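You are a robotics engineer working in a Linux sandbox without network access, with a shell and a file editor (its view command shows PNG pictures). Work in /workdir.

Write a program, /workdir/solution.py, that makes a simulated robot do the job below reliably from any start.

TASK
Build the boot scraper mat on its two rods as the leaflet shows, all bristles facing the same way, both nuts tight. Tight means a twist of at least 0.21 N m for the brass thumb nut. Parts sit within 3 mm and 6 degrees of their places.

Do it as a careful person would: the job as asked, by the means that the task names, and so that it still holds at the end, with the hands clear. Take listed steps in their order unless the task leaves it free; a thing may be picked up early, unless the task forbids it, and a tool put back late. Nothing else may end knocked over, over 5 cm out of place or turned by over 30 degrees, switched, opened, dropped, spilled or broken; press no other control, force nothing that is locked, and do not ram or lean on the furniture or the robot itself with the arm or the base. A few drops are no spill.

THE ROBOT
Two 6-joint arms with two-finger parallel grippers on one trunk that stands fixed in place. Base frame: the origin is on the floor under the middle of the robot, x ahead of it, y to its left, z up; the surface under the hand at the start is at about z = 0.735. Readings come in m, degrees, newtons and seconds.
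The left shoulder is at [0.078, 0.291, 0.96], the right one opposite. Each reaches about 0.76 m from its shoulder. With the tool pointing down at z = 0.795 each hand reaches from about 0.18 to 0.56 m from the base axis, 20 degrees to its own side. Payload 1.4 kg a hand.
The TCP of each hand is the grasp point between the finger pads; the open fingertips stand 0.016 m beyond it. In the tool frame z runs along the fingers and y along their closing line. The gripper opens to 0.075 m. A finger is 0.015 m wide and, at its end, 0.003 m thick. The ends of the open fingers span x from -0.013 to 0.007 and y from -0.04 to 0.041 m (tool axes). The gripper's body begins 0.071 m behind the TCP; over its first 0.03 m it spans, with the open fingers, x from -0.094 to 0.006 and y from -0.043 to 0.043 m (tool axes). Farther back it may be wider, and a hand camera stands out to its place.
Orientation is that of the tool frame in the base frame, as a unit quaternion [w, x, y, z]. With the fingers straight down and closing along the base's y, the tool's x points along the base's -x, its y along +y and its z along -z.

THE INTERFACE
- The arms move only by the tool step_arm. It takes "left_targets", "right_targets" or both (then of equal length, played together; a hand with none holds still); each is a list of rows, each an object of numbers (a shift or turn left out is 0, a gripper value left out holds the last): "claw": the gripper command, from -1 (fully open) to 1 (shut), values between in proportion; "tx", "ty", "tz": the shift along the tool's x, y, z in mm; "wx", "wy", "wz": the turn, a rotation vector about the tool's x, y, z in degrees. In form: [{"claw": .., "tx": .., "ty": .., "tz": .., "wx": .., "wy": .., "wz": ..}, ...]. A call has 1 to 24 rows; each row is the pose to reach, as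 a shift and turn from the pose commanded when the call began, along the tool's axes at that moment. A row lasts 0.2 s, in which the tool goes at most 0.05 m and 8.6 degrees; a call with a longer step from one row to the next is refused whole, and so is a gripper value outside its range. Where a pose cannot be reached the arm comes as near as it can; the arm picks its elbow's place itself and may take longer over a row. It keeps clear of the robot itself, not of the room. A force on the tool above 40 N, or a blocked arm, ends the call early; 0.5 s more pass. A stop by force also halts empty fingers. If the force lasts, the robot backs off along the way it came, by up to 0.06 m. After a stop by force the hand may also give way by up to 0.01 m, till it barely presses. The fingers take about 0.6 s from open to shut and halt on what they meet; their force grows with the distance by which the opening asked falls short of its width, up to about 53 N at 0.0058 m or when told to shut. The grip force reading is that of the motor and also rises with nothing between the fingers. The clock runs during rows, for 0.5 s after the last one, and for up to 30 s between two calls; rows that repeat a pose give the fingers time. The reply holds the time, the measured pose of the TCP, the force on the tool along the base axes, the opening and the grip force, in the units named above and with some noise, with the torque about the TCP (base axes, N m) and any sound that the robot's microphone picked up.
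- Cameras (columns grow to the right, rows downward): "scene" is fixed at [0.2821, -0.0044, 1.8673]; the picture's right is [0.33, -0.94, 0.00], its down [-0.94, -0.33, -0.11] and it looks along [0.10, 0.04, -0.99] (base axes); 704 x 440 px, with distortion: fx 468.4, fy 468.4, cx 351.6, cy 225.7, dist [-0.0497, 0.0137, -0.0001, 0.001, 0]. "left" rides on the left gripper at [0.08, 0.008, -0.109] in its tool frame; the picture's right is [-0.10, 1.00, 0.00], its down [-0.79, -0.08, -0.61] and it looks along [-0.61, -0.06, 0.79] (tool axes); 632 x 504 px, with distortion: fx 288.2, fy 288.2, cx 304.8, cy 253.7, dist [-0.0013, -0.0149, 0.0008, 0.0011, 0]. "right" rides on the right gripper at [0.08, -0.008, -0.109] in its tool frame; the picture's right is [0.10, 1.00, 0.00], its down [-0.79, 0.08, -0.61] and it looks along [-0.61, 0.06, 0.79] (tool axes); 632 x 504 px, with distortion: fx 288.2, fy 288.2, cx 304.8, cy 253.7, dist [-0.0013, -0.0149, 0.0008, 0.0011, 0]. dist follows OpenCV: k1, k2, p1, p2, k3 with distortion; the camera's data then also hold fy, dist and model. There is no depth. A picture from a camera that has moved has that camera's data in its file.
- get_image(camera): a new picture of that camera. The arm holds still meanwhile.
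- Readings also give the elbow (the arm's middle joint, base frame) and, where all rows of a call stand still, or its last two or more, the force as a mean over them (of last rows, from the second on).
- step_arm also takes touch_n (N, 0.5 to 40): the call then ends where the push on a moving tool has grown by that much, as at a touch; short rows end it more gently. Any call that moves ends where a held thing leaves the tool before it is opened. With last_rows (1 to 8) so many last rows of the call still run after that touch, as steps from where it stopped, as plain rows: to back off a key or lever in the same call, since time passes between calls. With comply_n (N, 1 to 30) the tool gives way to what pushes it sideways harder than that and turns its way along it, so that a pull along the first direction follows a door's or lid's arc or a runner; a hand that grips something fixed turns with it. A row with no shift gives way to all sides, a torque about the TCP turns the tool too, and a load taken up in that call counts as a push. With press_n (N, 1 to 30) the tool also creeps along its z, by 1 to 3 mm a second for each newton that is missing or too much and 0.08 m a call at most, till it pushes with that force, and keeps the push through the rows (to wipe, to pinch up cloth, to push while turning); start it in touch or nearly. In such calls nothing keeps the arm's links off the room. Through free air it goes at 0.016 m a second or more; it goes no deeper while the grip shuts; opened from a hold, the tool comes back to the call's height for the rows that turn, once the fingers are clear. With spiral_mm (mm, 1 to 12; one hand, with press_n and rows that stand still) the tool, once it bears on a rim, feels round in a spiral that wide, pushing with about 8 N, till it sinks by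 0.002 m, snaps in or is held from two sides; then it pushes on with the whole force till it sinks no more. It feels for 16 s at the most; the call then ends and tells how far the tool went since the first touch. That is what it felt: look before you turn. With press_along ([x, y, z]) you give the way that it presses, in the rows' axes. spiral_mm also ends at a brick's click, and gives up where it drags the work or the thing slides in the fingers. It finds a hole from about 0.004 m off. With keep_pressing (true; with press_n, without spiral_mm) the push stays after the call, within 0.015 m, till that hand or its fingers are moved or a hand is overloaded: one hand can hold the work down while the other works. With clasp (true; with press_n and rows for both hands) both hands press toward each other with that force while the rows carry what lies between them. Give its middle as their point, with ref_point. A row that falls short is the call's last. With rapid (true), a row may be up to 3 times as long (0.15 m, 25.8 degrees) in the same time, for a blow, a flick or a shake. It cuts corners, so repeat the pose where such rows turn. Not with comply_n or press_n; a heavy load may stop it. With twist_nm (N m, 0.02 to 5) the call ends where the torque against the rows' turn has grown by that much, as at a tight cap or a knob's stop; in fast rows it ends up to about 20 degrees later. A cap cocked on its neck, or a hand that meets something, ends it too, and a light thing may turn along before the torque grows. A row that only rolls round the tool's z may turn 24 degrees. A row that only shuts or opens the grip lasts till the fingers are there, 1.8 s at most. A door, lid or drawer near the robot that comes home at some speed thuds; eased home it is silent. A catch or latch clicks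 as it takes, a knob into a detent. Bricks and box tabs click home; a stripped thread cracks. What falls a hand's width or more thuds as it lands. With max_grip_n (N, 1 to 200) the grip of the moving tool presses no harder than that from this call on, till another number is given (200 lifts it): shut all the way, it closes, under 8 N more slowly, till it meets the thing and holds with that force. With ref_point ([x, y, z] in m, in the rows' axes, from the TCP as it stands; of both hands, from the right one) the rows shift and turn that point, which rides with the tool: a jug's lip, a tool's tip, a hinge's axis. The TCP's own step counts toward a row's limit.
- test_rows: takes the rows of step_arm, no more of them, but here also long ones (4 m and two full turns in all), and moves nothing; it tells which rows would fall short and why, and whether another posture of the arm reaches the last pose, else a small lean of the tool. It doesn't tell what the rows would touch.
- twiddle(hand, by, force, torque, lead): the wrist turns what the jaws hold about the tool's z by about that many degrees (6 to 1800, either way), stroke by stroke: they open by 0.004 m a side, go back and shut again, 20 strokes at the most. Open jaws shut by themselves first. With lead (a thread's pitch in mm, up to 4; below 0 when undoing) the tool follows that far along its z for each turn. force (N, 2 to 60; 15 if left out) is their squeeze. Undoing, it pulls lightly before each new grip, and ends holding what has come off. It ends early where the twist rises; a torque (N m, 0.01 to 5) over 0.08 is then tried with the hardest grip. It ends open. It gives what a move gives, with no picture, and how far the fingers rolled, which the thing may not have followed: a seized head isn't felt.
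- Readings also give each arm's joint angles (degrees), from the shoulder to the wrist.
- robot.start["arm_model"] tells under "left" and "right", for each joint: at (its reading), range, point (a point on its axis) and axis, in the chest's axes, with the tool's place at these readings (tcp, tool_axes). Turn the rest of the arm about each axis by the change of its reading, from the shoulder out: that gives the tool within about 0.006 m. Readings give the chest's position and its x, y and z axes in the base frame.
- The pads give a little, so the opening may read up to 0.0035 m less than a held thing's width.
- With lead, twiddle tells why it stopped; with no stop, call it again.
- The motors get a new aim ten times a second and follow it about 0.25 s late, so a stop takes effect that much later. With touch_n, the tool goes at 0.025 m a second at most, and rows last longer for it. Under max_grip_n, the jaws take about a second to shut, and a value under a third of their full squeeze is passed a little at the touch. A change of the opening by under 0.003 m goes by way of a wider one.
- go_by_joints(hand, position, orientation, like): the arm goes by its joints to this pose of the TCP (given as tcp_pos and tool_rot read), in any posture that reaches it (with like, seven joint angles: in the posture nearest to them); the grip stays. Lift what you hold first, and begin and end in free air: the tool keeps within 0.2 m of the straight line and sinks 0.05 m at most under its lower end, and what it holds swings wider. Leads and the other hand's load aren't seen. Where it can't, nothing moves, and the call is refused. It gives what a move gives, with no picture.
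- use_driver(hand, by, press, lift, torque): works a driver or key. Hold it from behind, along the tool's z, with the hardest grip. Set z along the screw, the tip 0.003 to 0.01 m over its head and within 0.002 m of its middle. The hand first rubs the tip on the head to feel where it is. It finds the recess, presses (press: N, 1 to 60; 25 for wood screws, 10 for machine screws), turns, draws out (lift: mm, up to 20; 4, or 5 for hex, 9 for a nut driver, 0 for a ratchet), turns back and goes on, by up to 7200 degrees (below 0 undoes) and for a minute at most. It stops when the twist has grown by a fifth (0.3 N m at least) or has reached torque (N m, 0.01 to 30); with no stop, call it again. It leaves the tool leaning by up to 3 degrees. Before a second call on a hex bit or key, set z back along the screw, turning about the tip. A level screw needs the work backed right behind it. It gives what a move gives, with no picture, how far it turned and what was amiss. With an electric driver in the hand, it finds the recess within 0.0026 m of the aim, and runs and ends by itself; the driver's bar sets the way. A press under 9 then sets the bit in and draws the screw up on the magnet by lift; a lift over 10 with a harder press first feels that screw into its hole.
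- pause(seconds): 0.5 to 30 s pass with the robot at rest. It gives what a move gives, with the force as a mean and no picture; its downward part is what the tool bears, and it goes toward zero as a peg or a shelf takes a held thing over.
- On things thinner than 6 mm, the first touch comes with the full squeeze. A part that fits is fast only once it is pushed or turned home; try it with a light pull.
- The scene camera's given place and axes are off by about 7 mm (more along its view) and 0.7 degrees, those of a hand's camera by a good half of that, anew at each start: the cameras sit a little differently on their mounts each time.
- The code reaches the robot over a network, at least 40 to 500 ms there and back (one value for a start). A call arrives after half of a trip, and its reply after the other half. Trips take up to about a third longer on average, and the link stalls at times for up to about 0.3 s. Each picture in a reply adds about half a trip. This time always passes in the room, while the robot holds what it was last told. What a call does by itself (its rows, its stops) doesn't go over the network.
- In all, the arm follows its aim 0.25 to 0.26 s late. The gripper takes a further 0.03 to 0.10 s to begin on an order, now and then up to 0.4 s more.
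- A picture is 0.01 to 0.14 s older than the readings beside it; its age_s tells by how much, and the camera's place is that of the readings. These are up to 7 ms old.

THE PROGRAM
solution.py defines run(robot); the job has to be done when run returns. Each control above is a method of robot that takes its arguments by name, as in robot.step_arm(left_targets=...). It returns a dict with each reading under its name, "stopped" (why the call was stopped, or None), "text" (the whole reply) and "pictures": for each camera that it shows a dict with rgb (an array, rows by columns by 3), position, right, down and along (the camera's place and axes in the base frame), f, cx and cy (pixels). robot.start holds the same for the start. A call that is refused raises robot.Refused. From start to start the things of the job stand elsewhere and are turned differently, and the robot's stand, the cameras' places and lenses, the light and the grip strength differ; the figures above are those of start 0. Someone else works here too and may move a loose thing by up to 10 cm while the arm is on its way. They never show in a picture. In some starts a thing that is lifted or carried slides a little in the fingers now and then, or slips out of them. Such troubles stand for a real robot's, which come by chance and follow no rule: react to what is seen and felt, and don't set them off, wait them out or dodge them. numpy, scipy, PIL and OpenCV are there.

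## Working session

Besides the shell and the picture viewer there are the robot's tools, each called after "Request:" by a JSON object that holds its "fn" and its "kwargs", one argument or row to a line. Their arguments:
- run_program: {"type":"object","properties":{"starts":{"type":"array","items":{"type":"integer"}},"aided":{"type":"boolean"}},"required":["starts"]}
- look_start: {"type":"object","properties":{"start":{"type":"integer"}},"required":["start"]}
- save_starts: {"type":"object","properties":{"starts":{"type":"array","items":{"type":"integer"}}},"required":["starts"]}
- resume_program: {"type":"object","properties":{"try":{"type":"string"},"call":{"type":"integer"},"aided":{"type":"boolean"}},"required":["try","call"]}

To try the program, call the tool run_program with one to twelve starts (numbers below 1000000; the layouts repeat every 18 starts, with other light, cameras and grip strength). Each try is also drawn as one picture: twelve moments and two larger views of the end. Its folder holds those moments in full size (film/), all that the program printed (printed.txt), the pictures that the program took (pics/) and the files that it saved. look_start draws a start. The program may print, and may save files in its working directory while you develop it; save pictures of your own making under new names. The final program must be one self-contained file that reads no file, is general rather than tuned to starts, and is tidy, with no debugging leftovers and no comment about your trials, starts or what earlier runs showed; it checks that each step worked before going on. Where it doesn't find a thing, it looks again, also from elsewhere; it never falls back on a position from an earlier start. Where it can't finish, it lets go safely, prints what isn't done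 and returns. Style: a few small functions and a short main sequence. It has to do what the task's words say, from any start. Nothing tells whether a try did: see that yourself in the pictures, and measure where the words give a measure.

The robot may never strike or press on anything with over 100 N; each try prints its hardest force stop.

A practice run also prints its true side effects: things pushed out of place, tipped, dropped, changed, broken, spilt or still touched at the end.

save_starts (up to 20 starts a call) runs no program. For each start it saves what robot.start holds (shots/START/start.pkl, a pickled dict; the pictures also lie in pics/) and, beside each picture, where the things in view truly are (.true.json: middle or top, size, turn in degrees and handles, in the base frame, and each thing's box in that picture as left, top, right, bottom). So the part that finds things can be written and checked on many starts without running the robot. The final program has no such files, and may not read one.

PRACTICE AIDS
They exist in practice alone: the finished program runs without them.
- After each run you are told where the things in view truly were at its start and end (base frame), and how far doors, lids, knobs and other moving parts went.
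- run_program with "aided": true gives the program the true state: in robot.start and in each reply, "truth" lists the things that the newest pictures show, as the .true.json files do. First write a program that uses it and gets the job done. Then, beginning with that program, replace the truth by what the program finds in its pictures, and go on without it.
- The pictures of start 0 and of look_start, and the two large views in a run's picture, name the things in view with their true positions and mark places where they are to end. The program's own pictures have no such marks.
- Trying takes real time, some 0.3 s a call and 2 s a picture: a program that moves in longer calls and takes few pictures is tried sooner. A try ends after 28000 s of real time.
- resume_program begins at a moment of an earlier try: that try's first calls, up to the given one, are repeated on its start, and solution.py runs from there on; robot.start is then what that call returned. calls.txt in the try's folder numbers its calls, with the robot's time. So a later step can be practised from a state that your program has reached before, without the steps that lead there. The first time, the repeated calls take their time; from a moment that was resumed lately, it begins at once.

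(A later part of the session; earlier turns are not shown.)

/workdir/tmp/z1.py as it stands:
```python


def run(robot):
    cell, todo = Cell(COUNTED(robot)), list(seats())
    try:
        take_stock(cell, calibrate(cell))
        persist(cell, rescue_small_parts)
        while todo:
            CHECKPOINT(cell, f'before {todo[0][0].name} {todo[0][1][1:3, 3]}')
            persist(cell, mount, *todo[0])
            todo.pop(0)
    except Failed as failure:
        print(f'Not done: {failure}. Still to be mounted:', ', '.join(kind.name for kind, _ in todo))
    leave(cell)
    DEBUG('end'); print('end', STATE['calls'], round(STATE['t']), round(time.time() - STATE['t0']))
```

```bash
cd /workdir && wc -l src/*.py tmp/z1.py && cat src/a_base.py src/a_debug.py src/b_view.py
```

```text
   273 src/a_base.py
    65 src/a_debug.py
   304 src/b_view.py
   107 src/c_model.py
   139 src/d_parts.py
   135 src/e_arm.py
   209 src/f_cell.py
    64 src/g_survey.py
   246 src/h_pick.py
   211 src/i_thread.py
    84 src/j_long.py
    72 src/k_nut.py
   137 src/m_main.py
    15 tmp/z1.py
  2061 total
"""Builds the boot scraper mat on its two rods.

Places are 4x4 poses in the fixture's frame: the origin lies on the board under the middle of the
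base slat, x points away from the robot, y to its left, z up. Lengths are metres, angles degrees.
"""
from collections import namedtuple
from contextlib import suppress
from copy import copy
from itertools import product

import cv2
import numpy as np
from numpy.linalg import inv, norm
from scipy.linalg import block_diag
from scipy.optimize import linprog
from scipy.spatial.transform import Rotation

RNG = np.random.default_rng(0)


class Failed(Exception):
    """A step did not work."""


class Lost(Failed):
    """A part is not where it was thought to be."""


# ---------------------------------------------------------------- poses

def shift(x=0.0, y=0.0, z=0.0):
    pose = np.eye(4)
    pose[:3, 3] = x, y, z
    return pose


def turn(axis, degrees):
    """Turns about axis 0, 1 or 2: one pose for each angle given."""
    angle = np.radians(degrees)
    pose = np.tile(np.eye(4), np.shape(angle) + (1, 1))
    i, j = (axis + 1) % 3, (axis + 2) % 3
    pose[..., i, i] = pose[..., j, j] = np.cos(angle)
    pose[..., j, i], pose[..., i, j] = np.sin(angle), -np.sin(angle)
    return pose


def to_pose(step):
    """Poses from steps: a shift, then a rotation vector."""
    steps = np.array(step, float).reshape(-1, 6)
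    poses = np.tile(np.eye(4), (len(steps), 1, 1))
    poses[:, :3, :3], poses[:, :3, 3] = Rotation.from_rotvec(steps[:, 3:], degrees=True).as_matrix(), steps[:, :3]
    return poses.reshape(np.shape(step)[:-1] + (4, 4))


def to_step(pose):
    turns = Rotation.from_matrix(pose[..., :3, :3].reshape(-1, 3, 3)).as_rotvec(degrees=True)
    return np.concatenate([pose[..., :3, 3], turns.reshape(pose.shape[:-2] + (3,))], -1)


def place(pose, points):
    return points @ np.swapaxes(pose[..., :3, :3], -1, -2) + pose[..., None, :3, 3]


def unit(vectors):
    return vectors / (norm(vectors, axis=-1, keepdims=True) + 1e-12)


def heading(pose):
    return np.degrees(np.arctan2(pose[1, 0], pose[0, 0]))


def pointing(yaw, lean):
    """The tool pointing down, leant forward by lean and turned by yaw; its fingers close level."""
    return turn(2, yaw) @ turn(1, 180.0 - np.asarray(lean))


# ---------------------------------------------------------------- shapes

Box = namedtuple('Box', 'middle half colour')
Round = namedtuple('Round', 'middle radius half colour')
Ridge = namedtuple('Ridge', 'corners outward colour')

TABLE_Z, BOARD_LEVEL = -0.012, 0.747
ROD_Y, ROD_RADIUS, ROD_TOP = 0.095, 0.0039, 0.216
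BASE_TOP, PEG_TOP, PIN_TOP = 0.018, 0.012, 0.0185
BOARD = Box((-0.038, 0.0005, TABLE_Z / 2), (0.1665, 0.3985, -TABLE_Z / 2), 'board')
BASE = Box((0, 0, 0.0086), (0.0179, 0.1347, 0.0086), 'dark')
RAILS = [Box((side * 0.0255, 0, 0.007), (0.0069, 0.0945, 0.007), 'light') for side in (1, -1)]
STOPS = [Box((0, side * 0.1424, 0.007), (0.0128, 0.0064, 0.007), 'light') for side in (1, -1)]
RODS = [Round((0, side * ROD_Y, 0.117), ROD_RADIUS, 0.0985, 'any') for side in (1, -1)]
PEGS = [Round((x, 0.142, PEG_TOP / 2), 0.0068, PEG_TOP / 2, 'light') for x in (-0.155, -0.09)]

Outline = namedtuple('Outline', 'points outward weight colour')


def box_outline(box, eye):
    """The edges of a box that show from eye; its rims weigh more than its creases."""
    half, eye = np.array(box.half), eye - box.middle
    for axis, *signs in product(range(3), (1, -1), (1, -1)):
        across = [(axis + 1) % 3, (axis + 2) % 3]
        facing = signs * eye[across] > half[across]
        if facing.any():
            count = int(np.clip(half[axis] / 0.005, 2, 30))
            points = np.zeros((count, 3))
            points[:, across] = signs * half[across]
            points[:, axis] = np.linspace(-1, 1, count) * (half[axis] - 0.003)
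            outward = unit(np.cross(np.eye(3)[axis], points - eye))
            outward *= np.sign((outward * (points - points * np.eye(3)[axis])).sum(1))[:, None]
            foot = axis != 2 and points[0, 2] < 0
            faint = foot or facing.all() or box.colour == 'coir'
            yield points + box.middle, outward, 0.4 if faint else 1.0, '' if facing.all() else box.colour


def round_outline(body, eye):
    """The rims and flanks of an upright cylinder that show from eye; with no height it is a hole's mouth."""
    eye = eye - body.middle
    angles = np.linspace(0, 2 * np.pi, 32 if body.radius > 0.008 else 16, endpoint=False)
    radial = np.c_[np.cos(angles), np.sin(angles), 0 * angles]
    near = radial @ eye > body.radius
    for end in (1, -1) if body.half else (1,):
        points = radial * body.radius + [0, 0, end * body.half]
        outward = unit(np.cross(np.cross([0, 0, 1], radial), points - eye))
        open_end = end * eye[2] > body.half
        outward *= np.sign(outward @ [0, 0, end] * ~np.bool_(open_end) + (outward * radial).sum(1) * open_end)[:, None]
        rim = (near != open_end) if body.half else np.full(len(near), open_end)
        yield points[rim] + body.middle, outward[rim], 1.0, body.colour
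        if open_end and body.half > 0.004 and body.radius > 0.008:
            yield points[near] + body.middle, outward[near], 0.4, ''
    if body.half > 0.002 and norm(eye[:2]) > body.radius:
        heights = np.linspace(-1, 1, int(np.clip(body.half / 0.0012, 3, 50))) * (body.half - 0.0015)
        for side in (1, -1):
            angle = np.arctan2(eye[1], eye[0]) + side * np.arccos(body.radius / norm(eye[:2]))
            outward = np.tile([np.cos(angle), np.sin(angle), 0], (len(heights), 1))
            yield outward * body.radius + np.outer(heights, [0, 0, 1]) + body.middle, outward, 1.0, body.colour


def ridge_outline(ridge, eye):
    """A chain of straight edges that always shows."""
    for start, end in zip(ridge.corners, ridge.corners[1:]):
        points = np.linspace(start, end, int(norm(np.subtract(end, start)) / 0.002) + 2)
        outward = unit(np.cross(np.subtract(end, start), points - eye))
        yield points, outward * np.sign(outward @ ridge.outward)[:, None], 1.0, ridge.colour


def outline(shape, eye):
    """Points along the edges of a shape (a list of boxes, rounds and ridges), seen from eye in its own frame."""
    tracers = {Box: box_outline, Round: round_outline, Ridge: ridge_outline}
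    edges = [edge for body in shape for edge in tracers[type(body)](body, eye)]
    counts = [len(edge[0]) for edge in edges]
    points, outward, weight, colour = zip(*edges)
    return Outline(np.vstack(points), np.vstack(outward), np.repeat(weight, counts), np.repeat(colour, counts))


def blocks_of(shape, pose=np.eye(4)):
    """A shape's solid bodies, each as a pose, half sizes and a radius by which it is wider all round."""
    return [(pose @ shift(*body.middle), np.array(body.half), 0.0) if isinstance(body, Box) else
            (pose @ shift(*body.middle), np.array([0, 0, body.half]), body.radius)
            for body in shape if not isinstance(body, Ridge) and body.half]


def gap_to_blocks(balls, blocks):
    """For each set of balls, the least distance to the blocks, up to 0.06 m."""
    flat = balls.reshape(-1, 4)
    gaps = np.full(len(flat), 0.06)
    low, high = flat[:, :3].T - flat[:, 3] - 0.06, flat[:, :3].T + flat[:, 3] + 0.06
    for pose, half, radius in blocks:
        reach = abs(pose[:3, :3]) @ half + radius
        near = np.flatnonzero(low[2] < pose[2, 3] + reach[2])
        for axis in (0, 1):
            near = near[(low[axis, near] < pose[axis, 3] + reach[axis]) & (high[axis, near] > pose[axis, 3] - reach[axis])]
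        x, y, z = np.maximum(abs((flat[near, :3] - pose[:3, 3]) @ pose[:3, :3]) - half, 0).T
        gaps[near] = np.minimum(gaps[near], np.hypot(np.maximum(np.hypot(x, y) - radius, 0), z) - flat[near, 3])
    return gaps.reshape(balls.shape[:-1]).min(-1)


def gap_to_balls(balls, others):
    """For each set of balls, the least distance to the other balls."""
    balls, others = balls.astype(np.float32), others.astype(np.float32)
    squares = (balls[..., :3] ** 2).sum(-1)[..., None] + (others[..., :3] ** 2).sum(-1)[..., None, :]
    apart = np.sqrt(abs(squares - 2 * balls[..., :3] @ np.swapaxes(others[..., :3], -1, -2)))
    return ((apart - others[..., None, :, 3]).min(-1) - balls[..., 3]).min(-1)


def place_balls(pose, balls):
    centres = place(pose, balls[:, :3])
    return np.concatenate([centres, np.broadcast_to(balls[:, 3:], centres.shape[:-1] + (1,))], -1)


# ---------------------------------------------------------------- the arm's build

READ_ZERO = np.array([0, 0, 90, 0, 90, 0])
READ_RANGE = np.array([[-148, -70, 27, -88, 2, -118], [173, 118, 175, 88, 178, 118]])
UPPER_ARM, FOREARM, WRIST = 0.264, (0.245, 0.06), 0.074
FLANGE = turn(1, 90) @ shift(0.044, 0, 0.1664)
FINGERTIP, FULL_OPENING = 0.016, 0.075
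LINKS = ((2, shift()), (1, shift(0.02)), (1, shift(z=UPPER_ARM)), (1, shift(FOREARM[0], 0, FOREARM[1])),
         (2, shift(WRIST)), (0, shift()))


def link_frames(joints):
    """The frames of the six links and of the tool, from the foot of the arm."""
    frames, pose = [], np.eye(4)
    for k, (axis, offset) in enumerate(LINKS):
        pose = pose @ offset @ turn(axis, joints[..., k])
        frames.append(pose)
    return frames + [pose @ FLANGE]


def solve_joints(tool):
    """The joint angles, elbow up, for tool poses from the foot of the arm; NaN where out of reach."""
    hand = tool @ inv(FLANGE)
    swing = np.degrees(np.arctan2(hand[..., 1, 3], hand[..., 0, 3]))
    hand = turn(2, -swing) @ hand
    pitch = np.arctan2(-hand[..., 2, 0], hand[..., 0, 0])
    out, up = hand[..., 0, 3] - 0.02 - WRIST * np.cos(pitch), hand[..., 2, 3] + WRIST * np.sin(pitch)
    forearm = np.hypot(*FOREARM)
    bend = (out ** 2 + up ** 2 - UPPER_ARM ** 2 - forearm ** 2) / (2 * UPPER_ARM * forearm)
    bend = np.arccos(np.where(abs(bend) < 1, bend, np.nan))
    shoulder = np.degrees(np.arctan2(out, up) - np.arctan2(forearm * np.sin(bend), UPPER_ARM + forearm * np.cos(bend)))
    elbow = np.degrees(bend + np.arctan2(FOREARM[1], FOREARM[0])) - 90
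    wrist = (np.degrees(pitch) - shoulder - elbow + 180) % 360 - 180
    yaw = np.degrees(np.arcsin(np.clip(hand[..., 1, 0], -1, 1)))
    rolled = turn(2, -yaw) @ turn(1, -np.degrees(pitch)) @ hand
    roll = np.degrees(np.arctan2(rolled[..., 2, 1], rolled[..., 1, 1]))
    return np.stack([swing, shoulder, elbow, wrist, yaw, roll], -1)


def gravity_torques(joints):
    """Roughly what the arm's own weight puts on each joint, in N m."""
    frames = link_frames(joints)
    masses = ((1, (0, 0, 0.13), 1.5), (2, (0.12, 0, 0.05), 1.0), (3, (0.05, 0, 0.02), 0.5), (5, (0.05, 0, 0), 1.0))
    torques = np.zeros(np.shape(joints))
    for (k, (axis, _)), (link, centre, mass) in product(enumerate(LINKS), masses):
        if link >= k:
            lever = (frames[link] @ np.r_[centre, 1])[..., :3] - frames[k][..., :3, 3]
            torques[..., k] += (np.cross(lever, [0, 0, -9.8 * mass]) * frames[k][..., :3, axis]).sum(-1)
    return torques


def beads(start, end, radius, count=None):
    """Balls (x, y, z, radius) in a row."""
    count = count or int(norm(np.subtract(end, start)) / (1.2 * radius)) + 2
    return np.c_[np.linspace(start, end, count), np.full(count, radius)]


HAND_BODY = np.vstack([beads((-0.044, 0, -0.105), (-0.044, 0, -0.19), 0.031), beads((-0.01, 0, -0.118), (0.07, 0, -0.118), 0.007),
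                       [0.087, 0, -0.118, 0.018], beads((-0.082, -0.01, -0.095), (-0.082, 0.01, -0.095), 0.016)]
                      + [beads((-0.084, y, -0.073), (-0.005, y, -0.073), 0.014) for y in (-0.031, -0.01, 0.01, 0.031)])


def hand_balls(opening):
    """Balls that fill the gripper, with its camera and its fingers, in the tool's frame."""
    balls = [HAND_BODY]
    rows = ((0.0145, -0.005, 0.0015), (0.011, -0.009, 0.002), (0.006, -0.014, 0.0025), (0, -0.02, 0.003),
            (-0.008, -0.028, 0.0038), (-0.018, -0.038, 0.005), (-0.031, -0.053, 0.008), (-0.048, -0.096, 0.0125))
    for side, (z, back, radius) in product((1, -1), rows):
        y = side * (opening / 2 + radius)
        balls.append(beads((back + radius, y, z), (0.007 - radius, y, z), radius, 5 if z > -0.005 else 6))
    return np.vstack(balls)


LINK_BALLS = {1: beads((0, 0, 0.035), (0, 0, UPPER_ARM), 0.042, 7),
              2: np.vstack([beads((0, 0, 0), (0.04, 0, 0.05), 0.048), beads((0.08, 0, 0.06), (0.245, 0, 0.06), 0.038)]),
              3: np.vstack([beads((0, 0, 0), (0.03, 0, 0.02), 0.04), beads((WRIST, 0, 0.05), (WRIST, 0, 0.07), 0.034)])}


def finger_edges(opening):
    """The rims of the two fingers as the hand's own camera sees them, in the tool's frame."""
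    outer = np.array([(7, 2.3, 12), (7, 5.9, -8), (7, 10.1, -20), (7, 19.7, -45)]) / 1000
    inner = np.array([(-6.3, 0, 14.2), (-16, 0, 4), (-23, 0, -6), (-34.5, 0, -25)]) / 1000
    tip = np.array([(7, 1.6, 13.6), (7, 0.2, 13.6)]) / 1000
    return [Ridge((corners + [0, opening / 2, 0]) * [1, side, 1], np.multiply(outward, [1, side, 1]), 'black')
            for side in (1, -1) for corners, outward in ((outer, (0, 1, 0)), (inner, (0, -1, 0)), (tip, (0, 0, 1)))]


import pickle, time, os
np.set_printoptions(suppress=True, linewidth=220, precision=4, legacy='1.25')
LOGF = open('debug.txt', 'w') if __name__ != 'dev' else None
SENDS = open('sends.pkl', 'wb') if __name__ != 'dev' else None
STATE = dict(t=0, n=0, calls=0, t0=time.time())
MM = np.array([1e3, 1e3, 1e3, 1, 1, 1])
def STEP(pose): return (to_step(pose) * MM).round(1)
def DEBUG(*a):
    if LOGF is not None or STATE.get('loud'): print('[%d %.0fs c%.0f]' % (STATE['calls'], STATE['t'], time.process_time()), *a, file=LOGF, flush=True)
def TRACE(arm, batch, options, reply):
    if LOGF is None: return
    STATE['t'] = reply['t']
    extra = [l for l in reply['text'].split('\n') if not l.startswith(('t:', 'left_', 'right_', 'chest', 'left joints allow', 'right joints allow'))]
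    DEBUG('   send', arm.name[0], len(batch), options or '', 'err', ((link_frames(arm.read)[-1] - link_frames(batch[-1])[-1])[:3, 3] * 1e3).round(1),
          'F', reply[arm.name + '_contact_force'], 'M', reply[arm.name + '_moment'], 'w', arm.opening, reply['stopped'] or '', *extra)
    pickle.dump((STATE['calls'], arm.name, np.array(batch), arm.read, arm.joints, options, {k: v for k, v in reply.items() if k not in ('pictures', 'truth')}, arm.load and arm.load.kind.name), SENDS); SENDS.flush()
def SHOW(tag, views, shape, pose, zoom=None):
    if LOGF is None: return
    STATE['n'] += 1; ims = []
    for view in views:
        k = 1.5 if zoom is None else 4
        im = cv2.resize(view.picture['rgb'], None, fx=k, fy=k, interpolation=cv2.INTER_CUBIC)
        for u, v in (view.project(place(pose, view.edges(shape, pose)[0].points)) + .5) * k - .5:
< truncated lines 315-385 >
...e):
    pose = shift(*picture['position'])
    pose[:3, :3] = Rotation.from_matrix(np.c_[picture['right'], picture['down'], picture['along']]).as_matrix()
    return pose


class View:
    """A picture, the pose of its camera, how far things may seem off in it, and what hides them: balls and blocks."""

    def __init__(self, picture, pose, white=None, balls=np.zeros((0, 4)), blocks=()):
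        self.picture, self.pose, self.balls, self.blocks = picture, pose, balls, list(blocks)
        self.spread = EXACT
        self.rgb = cv2.GaussianBlur(picture['rgb'].astype(np.float32), (0, 0), 0.6)
        self.white = self.board_colour() if white is None else white
        self.maps = colour_maps(cv2.GaussianBlur(self.rgb, (0, 0), 0.7), self.white)

    def board_colour(self):
        """The board is the brighter part of what shows where it should lie."""
        points = RNG.uniform((-0.18, -0.3, 0), (0.1, 0.3, 0), (3000, 3))
        colours = self.sample(self.rgb, self.project(points[None, self.sees(points) | (np.arange(3000) == 0)]))[0]
        return np.median(colours[colours[:, 1] >= np.percentile(colours[:, 1], 50)], axis=0)

    def but(self, **changes):
        view = copy(self)
        vars(view).update(changes)
        return view

    def behind(self, blocks):
        return self.but(blocks=self.blocks + blocks)

    def corrected(self, fit, floor):
        """The view as it is known after a fit of fixed things; that is no better than floor."""
        return self.but(pose=inv(fit.pose) @ self.pose, spread=widened(fit.spread, doubt(floor, floor, 100 * floor, 100 * floor)))

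    @property
    def eye(self):
        return self.pose[:3, 3]

    def project(self, points):
        local = (points - self.eye) @ self.pose[:3, :3]
        depth = np.maximum(local[..., 2], 1e-3)
        x, y = local[..., 0] / depth, local[..., 1] / depth
        lens = self.picture
        k1, k2, p1, p2, k3 = lens['dist']
        r2 = np.minimum(x * x + y * y, 2.8)
        bulge = 1 + r2 * (k1 + r2 * (k2 + r2 * k3))
        return np.stack([lens['f'] * (x * bulge + 2 * p1 * x * y + p2 * (r2 + 2 * x * x)) + lens['cx'],
                         lens['fy'] * (y * bulge + 2 * p2 * x * y + p1 * (r2 + 2 * y * y)) + lens['cy']], -1)

    def sample(self, image, pixels, smooth=cv2.INTER_LINEAR):
        if not pixels.size:
            return np.zeros(pixels.shape[:-1] + image.shape[2:], np.float32)
        return cv2.remap(image, pixels.astype(np.float32), None, smooth, borderMode=cv2.BORDER_REPLICATE)

    def framed(self, points, border=4):
        pixels = self.project(points)
        inside = (pixels > border) & (pixels < np.array(self.rgb.shape[1::-1]) - border)
        return inside.all(-1) & ((points - self.eye) @ self.pose[:3, 2] > 0.02)

    def sees(self, points, blocks=()):
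        return self.framed(points) & ~hidden(self.eye, points, self.balls, self.blocks + list(blocks))

    def edges(self, shape, pose):
        """The part of a shape's outline that shows, and the size of a pixel at each of its points."""
        edge = outline(shape, (inv(pose) @ self.pose)[:3, 3])
        points = place(pose, edge.points)
        shown = self.sees(points, blocks_of(shape, pose))
        return Outline(*(field[shown] for field in edge)), norm(points[shown] - self.eye, axis=1) / self.picture['f']

    def contrast(self, edge, pixel, poses, width):
        """For each pose, how well each outline point parts the shape's colour from its surroundings.

        Where that colour has no map, any change counts."""
        reach = edge.outward * (pixel * width)[:, None]
        inner, outer = (self.project(place(poses, edge.points + side * reach)) for side in (-1, 1))
        score = np.zeros(inner.shape[:-1], np.float32)
        for colour in set(edge.colour):
            own = edge.colour == colour
            image = cv2.GaussianBlur(np.float32(self.maps.get(colour, self.rgb)), (0, 0), width / 2)
            inside, outside = self.sample(image, inner[:, own]), self.sample(image, outer[:, own])
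            score[:, own] = ((inside - outside).clip(-1, 1) if colour in self.maps else
                             np.tanh(norm(inside - outside, axis=-1) / (12 + 0.04 * (inside + outside).sum(-1))))
        return score * edge.weight

    def foresee(self, shape, pose, spread):
        """What would be left of a doubt about a shape's pose after fitting it to this view."""
        edge, pixel = self.edges(shape, pose)
        slopes = np.c_[edge.outward, np.radians(np.cross(edge.points, edge.outward))] * (edge.weight / pixel / EDGE_NOISE)[:, None]
        return np.linalg.cholesky(inv(slopes.T @ slopes + inv(spread @ spread.T)))

    def trace(self, points, outward, span):
        """The sharpest change of colour near each outline point: its pixel, its normal, whether it is clear."""
        pixels = self.project(points)
        normal = unit(self.project(points + 1e-4 * outward) - pixels)
        offsets = np.arange(-span - 1, span + 1.1, 0.5)
        line = pixels[:, None] + normal[:, None] * offsets[:, None]
        along = (normal[:, ::-1] * [1, -1])[:, None]
        profile = sum(self.sample(self.rgb, line + k * along, cv2.INTER_CUBIC) for k in (-1, 0, 1)) / 3
        slope = norm(profile[:, 2:] - profile[:, :-2], axis=2)
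        peaks = slope[:, 1:-1] * (slope[:, 1:-1] >= np.maximum(slope[:, :-2], slope[:, 2:]))
        best = (peaks * np.exp(-(offsets[2:-2] / span) ** 2)).argmax(1)
        before, top, after = (slope[np.arange(len(best)), best + k] for k in range(3))
        offset = offsets[best + 2] + np.clip(0.25 * (before - after) / np.minimum(before - 2 * top + after, -1e-6), -0.5, 0.5)
        return pixels + normal * offset[:, None], normal, peaks[np.arange(len(best)), best] > 5


def hidden(eye, points, balls, blocks):
    """Whether a ball or a block lies between the eye and each point."""
    rays, lengths = unit(points - eye), norm(points - eye, axis=1)
    centres = balls[:, :3] - eye
    ahead = rays @ centres.T
    depth = (balls[:, 3] * 1.1 + 0.001) ** 2 - (centres ** 2).sum(1) + ahead ** 2
    ball = (depth > 0) & (ahead > 0) & (ahead - np.sqrt(abs(depth)) < lengths[:, None])
    covered = (ball & (norm(centres, axis=1) > balls[:, 3] + 0.02)).any(1)
    for pose, half, radius in blocks:
        start, local = (eye - pose[:3, 3]) @ pose[:3, :3], rays @ pose[:3, :3] + 1e-9
        near, far = np.sort([(side * (half + [radius, radius, 0] - 0.0004) - start) / local for side in (1, -1)], 0)
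        near, far = near.max(1), far.min(1)
        if radius:
            level = (local[:, :2] ** 2).sum(1)
            nearest = -local[:, :2] @ start[:2] / level
            chord = np.sqrt(np.maximum(nearest ** 2 - (start[:2] @ start[:2] - (radius - 0.0004) ** 2) / level, 0))
            near, far = np.maximum(near, nearest - chord), np.minimum(far, nearest + chord)
        covered |= (near < np.minimum(far, lengths - 0.001)) & (far > 0)
    return covered


def doubt(across, up, tilt, yaw):
    """How far a pose may be off: a matrix that turns unit noise into steps."""
    return np.diag([across, across, up, tilt, tilt, yaw]) + 1e-6 * np.eye(6)


def widened(*spreads):
    """The sum of several doubts about the same pose."""
    return np.linalg.cholesky(sum(spread @ spread.T for spread in spreads))


def narrowed(spread, other):
    """What is left of two doubts about the same pose."""
    return inv(np.linalg.cholesky(inv(spread @ spread.T) + inv(other @ other.T))).T


def carried(pose, spread):
    """A doubt about the fixture's frame, as it tells on a pose in that frame."""
    return to_step(inv(pose) @ to_pose(1e-3 * spread.T) @ pose).T / 1e-3


def search(views, shape, pose, spread, widths, lead=0.0, tries=200):
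    """Finds a shape's pose within about spread by trying ever nearer ones; lead scatters where it begins."""
    best, scatter = lead * RNG.normal(size=spread.shape[1]), np.eye(spread.shape[1])
    for width in widths:
        seen = [(view, *view.edges(shape, pose @ to_pose(spread @ best))) for view in views]
        for _ in range(3):
            steps = np.vstack([best, RNG.multivariate_normal(best, scatter, tries)])
            poses = pose @ to_pose(steps @ spread.T)
            scores = sum(view.contrast(edge, pixel, poses, width).sum(1) for view, edge, pixel in seen) - 0.5 * (steps ** 2).sum(1)
            good = steps[np.argsort(-scores)[:tries // 12]]
            best, scatter = good[0], (good - good[0]).T @ (good - good[0]) / len(good) + 0.15 * scatter
    return pose @ to_pose(spread @ best)


class Fit(namedtuple('Fit', 'pose spread shown met weakest contrast slopes misses')):
    """A shape laid on pictures: for each one, how much outline shows, and how much of it met an edge; the share that
    met one among the edges that fix it along its least sure axis; and the step in colour across the outline.
    The misses that are left, with their slopes, hold for a fit to a single picture."""

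    @property
    def support(self):
        return self.met.sum() / (self.shown.sum() + 1)

    @property
    def merit(self):
        return self.support * np.sqrt(self.weakest * max(self.contrast, 0))


def best_fit(fits):
    return max(fits, key=lambda fit: fit.merit)


NUDGE = np.array([1e-5] * 3 + [1e-3] * 3)
NUDGES = to_pose(np.vstack([np.zeros(6), np.diag(NUDGE)]))


def misses_of(view, pose, edge, pixels, normal, clear, span):
    """By how many pixels an outline misses the traced edges, and those misses and their slopes, weighted."""
    miss = ((view.project(place(pose @ NUDGES, edge.points)) - pixels) * normal).sum(-1)
    trust = edge.weight * clear / np.sqrt(1 + (miss[0] / (0.25 * span)) ** 2) / EDGE_NOISE
    return np.where(clear, miss[0], np.inf), miss[0] * trust, ((miss[1:] - miss[0]) * trust).T / NUDGE


def refine(views, shape, prior, spread, pose=None, spans=(2.5, 2, 1.5)):
    """Lays a shape's outline on the edges in the pictures, keeping it within about spread of the prior pose."""
    pose = prior if pose is None else pose
    stiffness = inv(np.linalg.cholesky(spread @ spread.T))
    drifts, count = np.zeros((len(views), 6)), len(views)
    levers = [carried(pose, view.spread) for view in views]

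    def seeming():
        return [pose @ to_pose(lever @ drift) for lever, drift in zip(levers, drifts)]

    for span in spans:
        edges = [view.edges(shape, seen) for view, seen in zip(views, seeming())]
        traces = [view.trace(place(seen, edge.points), edge.outward @ seen[:3, :3].T, span)
                  for view, seen, (edge, _) in zip(views, seeming(), edges)]
        for _ in range(4):
            plain, misses, slopes = zip(*(misses_of(view, seen, edge, *trace, span)
                                          for view, seen, (edge, _), trace in zip(views, seeming(), edges, traces)))
            system = np.block([[np.vstack(slopes), block_diag(*map(np.dot, slopes, levers))],
                               [block_diag(stiffness, np.eye(6 * count))]])
            step = np.linalg.lstsq(system, -np.hstack([*misses, stiffness @ to_step(inv(prior) @ pose), *drifts]), rcond=None)[0]
            pose, drifts = pose @ to_pose(step[:6]), drifts + step[6:].reshape(-1, 6)
    shown = np.array([edge.weight @ edge.outward ** 2 for edge, _ in edges])
    met = np.array([edge.weight * (abs(miss) < 0.8) @ edge.outward ** 2 for (edge, _), miss in zip(edges, plain)])
    weakest = ((met.sum(0) + 1) / (shown.sum(0) + 2)).min()
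    contrast = sum(view.contrast(edge, pixel, seen[None], 2)[0] @ (edge.colour != '')
                   for view, (edge, pixel), seen in zip(views, edges, seeming()))
    contrast /= sum(edge.weight[edge.colour != ''].sum() for edge, _ in edges) + 1
    basis, brief = np.linalg.qr(np.vstack([slopes[0], np.zeros((6, 6))]))
    return Fit(pose, np.linalg.cholesky(inv(system.T @ system)[:6, :6]), shown.sum(1), met.sum(1), weakest, contrast,
               brief, basis[:-6].T @ (misses[0] + slopes[0] @ step[:6]))


def blind(views, to_colours):
    return [view.but(maps={}) for view in views] if to_colours else views


def locate(views, shape, prior, spread, widths, attempts, near=None):
    """The best fit of several searches, every other one blind to colours; it ends early once two agree on a good one."""
    fits = [refine(views, shape, prior, spread, spans=(4, 3, 2, 1.5))]
    for attempt in range(attempts):
        found = search(blind(views, attempt % 2), shape, prior, spread if near is None else near, widths, lead=0.8 * (attempt > 1))
        fits = sorted(fits + [refine(views, shape, prior, spread, found)], key=lambda fit: -fit.merit)
        if fits[1].support > 0.72 and fits[1].merit > 0.94 * fits[0].merit:
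            break
    return fits[0]


CELL = 0.0025
GROUND = np.stack(np.meshgrid(np.arange(-0.22, 0.24, CELL), np.arange(-0.7, 0.7, CELL), 0.01, indexing='ij'), -1)[:, :, 0]


def top_view(views):
    """The views' colour maps laid on the board's plane and blended, the nearer and steeper ones counting more."""
    plan, total = {}, 1e-3
    for view in views:
        coarse = GROUND[2::4, 2::4]
        rays = view.eye - coarse
        worth = view.sees(coarse.reshape(-1, 3)).reshape(coarse.shape[:2]) * rays[..., 2] ** 2 / norm(rays, axis=2) ** 4
        worth = cv2.resize(cv2.erode(worth, np.ones((2, 2))), GROUND.shape[1::-1]).astype(np.float32)
        pixels, total = view.project(GROUND), total + worth
        plan = {colour: plan.get(colour, 0) + worth * view.sample(np.float32(image), pixels)
                for colour, image in view.maps.items()}
    return {colour: image / total for colour, image in plan.items()}


def likely_places(plan, shape, yaws, count):
    """The poses at which the top view looks most like the shape."""
    size = int(max(norm(pose[:2, 3]) + norm(half[:2]) + radius for pose, half, radius in blocks_of(shape)) / CELL) + 9
    window = np.stack(np.meshgrid(*[np.arange(-size, size + 1) * CELL] * 2, 0, indexing='ij'), -1)[:, :, 0]
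    scores = []
    for yaw in yaws:
        gaps = {}
        for body in (body for body in shape if body.half):
            (pose, half, radius), = blocks_of([body], turn(2, yaw))
            gap = norm(np.maximum(abs(place(inv(pose), window)) - half, 0)[..., :2], axis=2) - radius
            gaps[body.colour] = np.minimum(gaps.get(body.colour, 1), gap)
        nearest = np.min(list(gaps.values()), axis=0)
        rim = (nearest > 0.006) & (nearest < 0.018)
        scores.append(sum(cv2.filter2D(plan[colour], -1, (gap <= 0) / (gap <= 0).sum() - rim / rim.sum())
                          for colour, gap in gaps.items()) / len(gaps))
    best, which = np.max(scores, axis=0), np.argmax(scores, axis=0)
    peaks = np.argwhere((best == cv2.dilate(best, np.ones((9, 9)))) & (best > 0.1))
    peaks = sorted(map(tuple, peaks), key=lambda peak: -best[peak])[:count]
    return [shift(*GROUND[peak][:2]) @ turn(2, yaws[which[peak]]) for peak in peaks]
```

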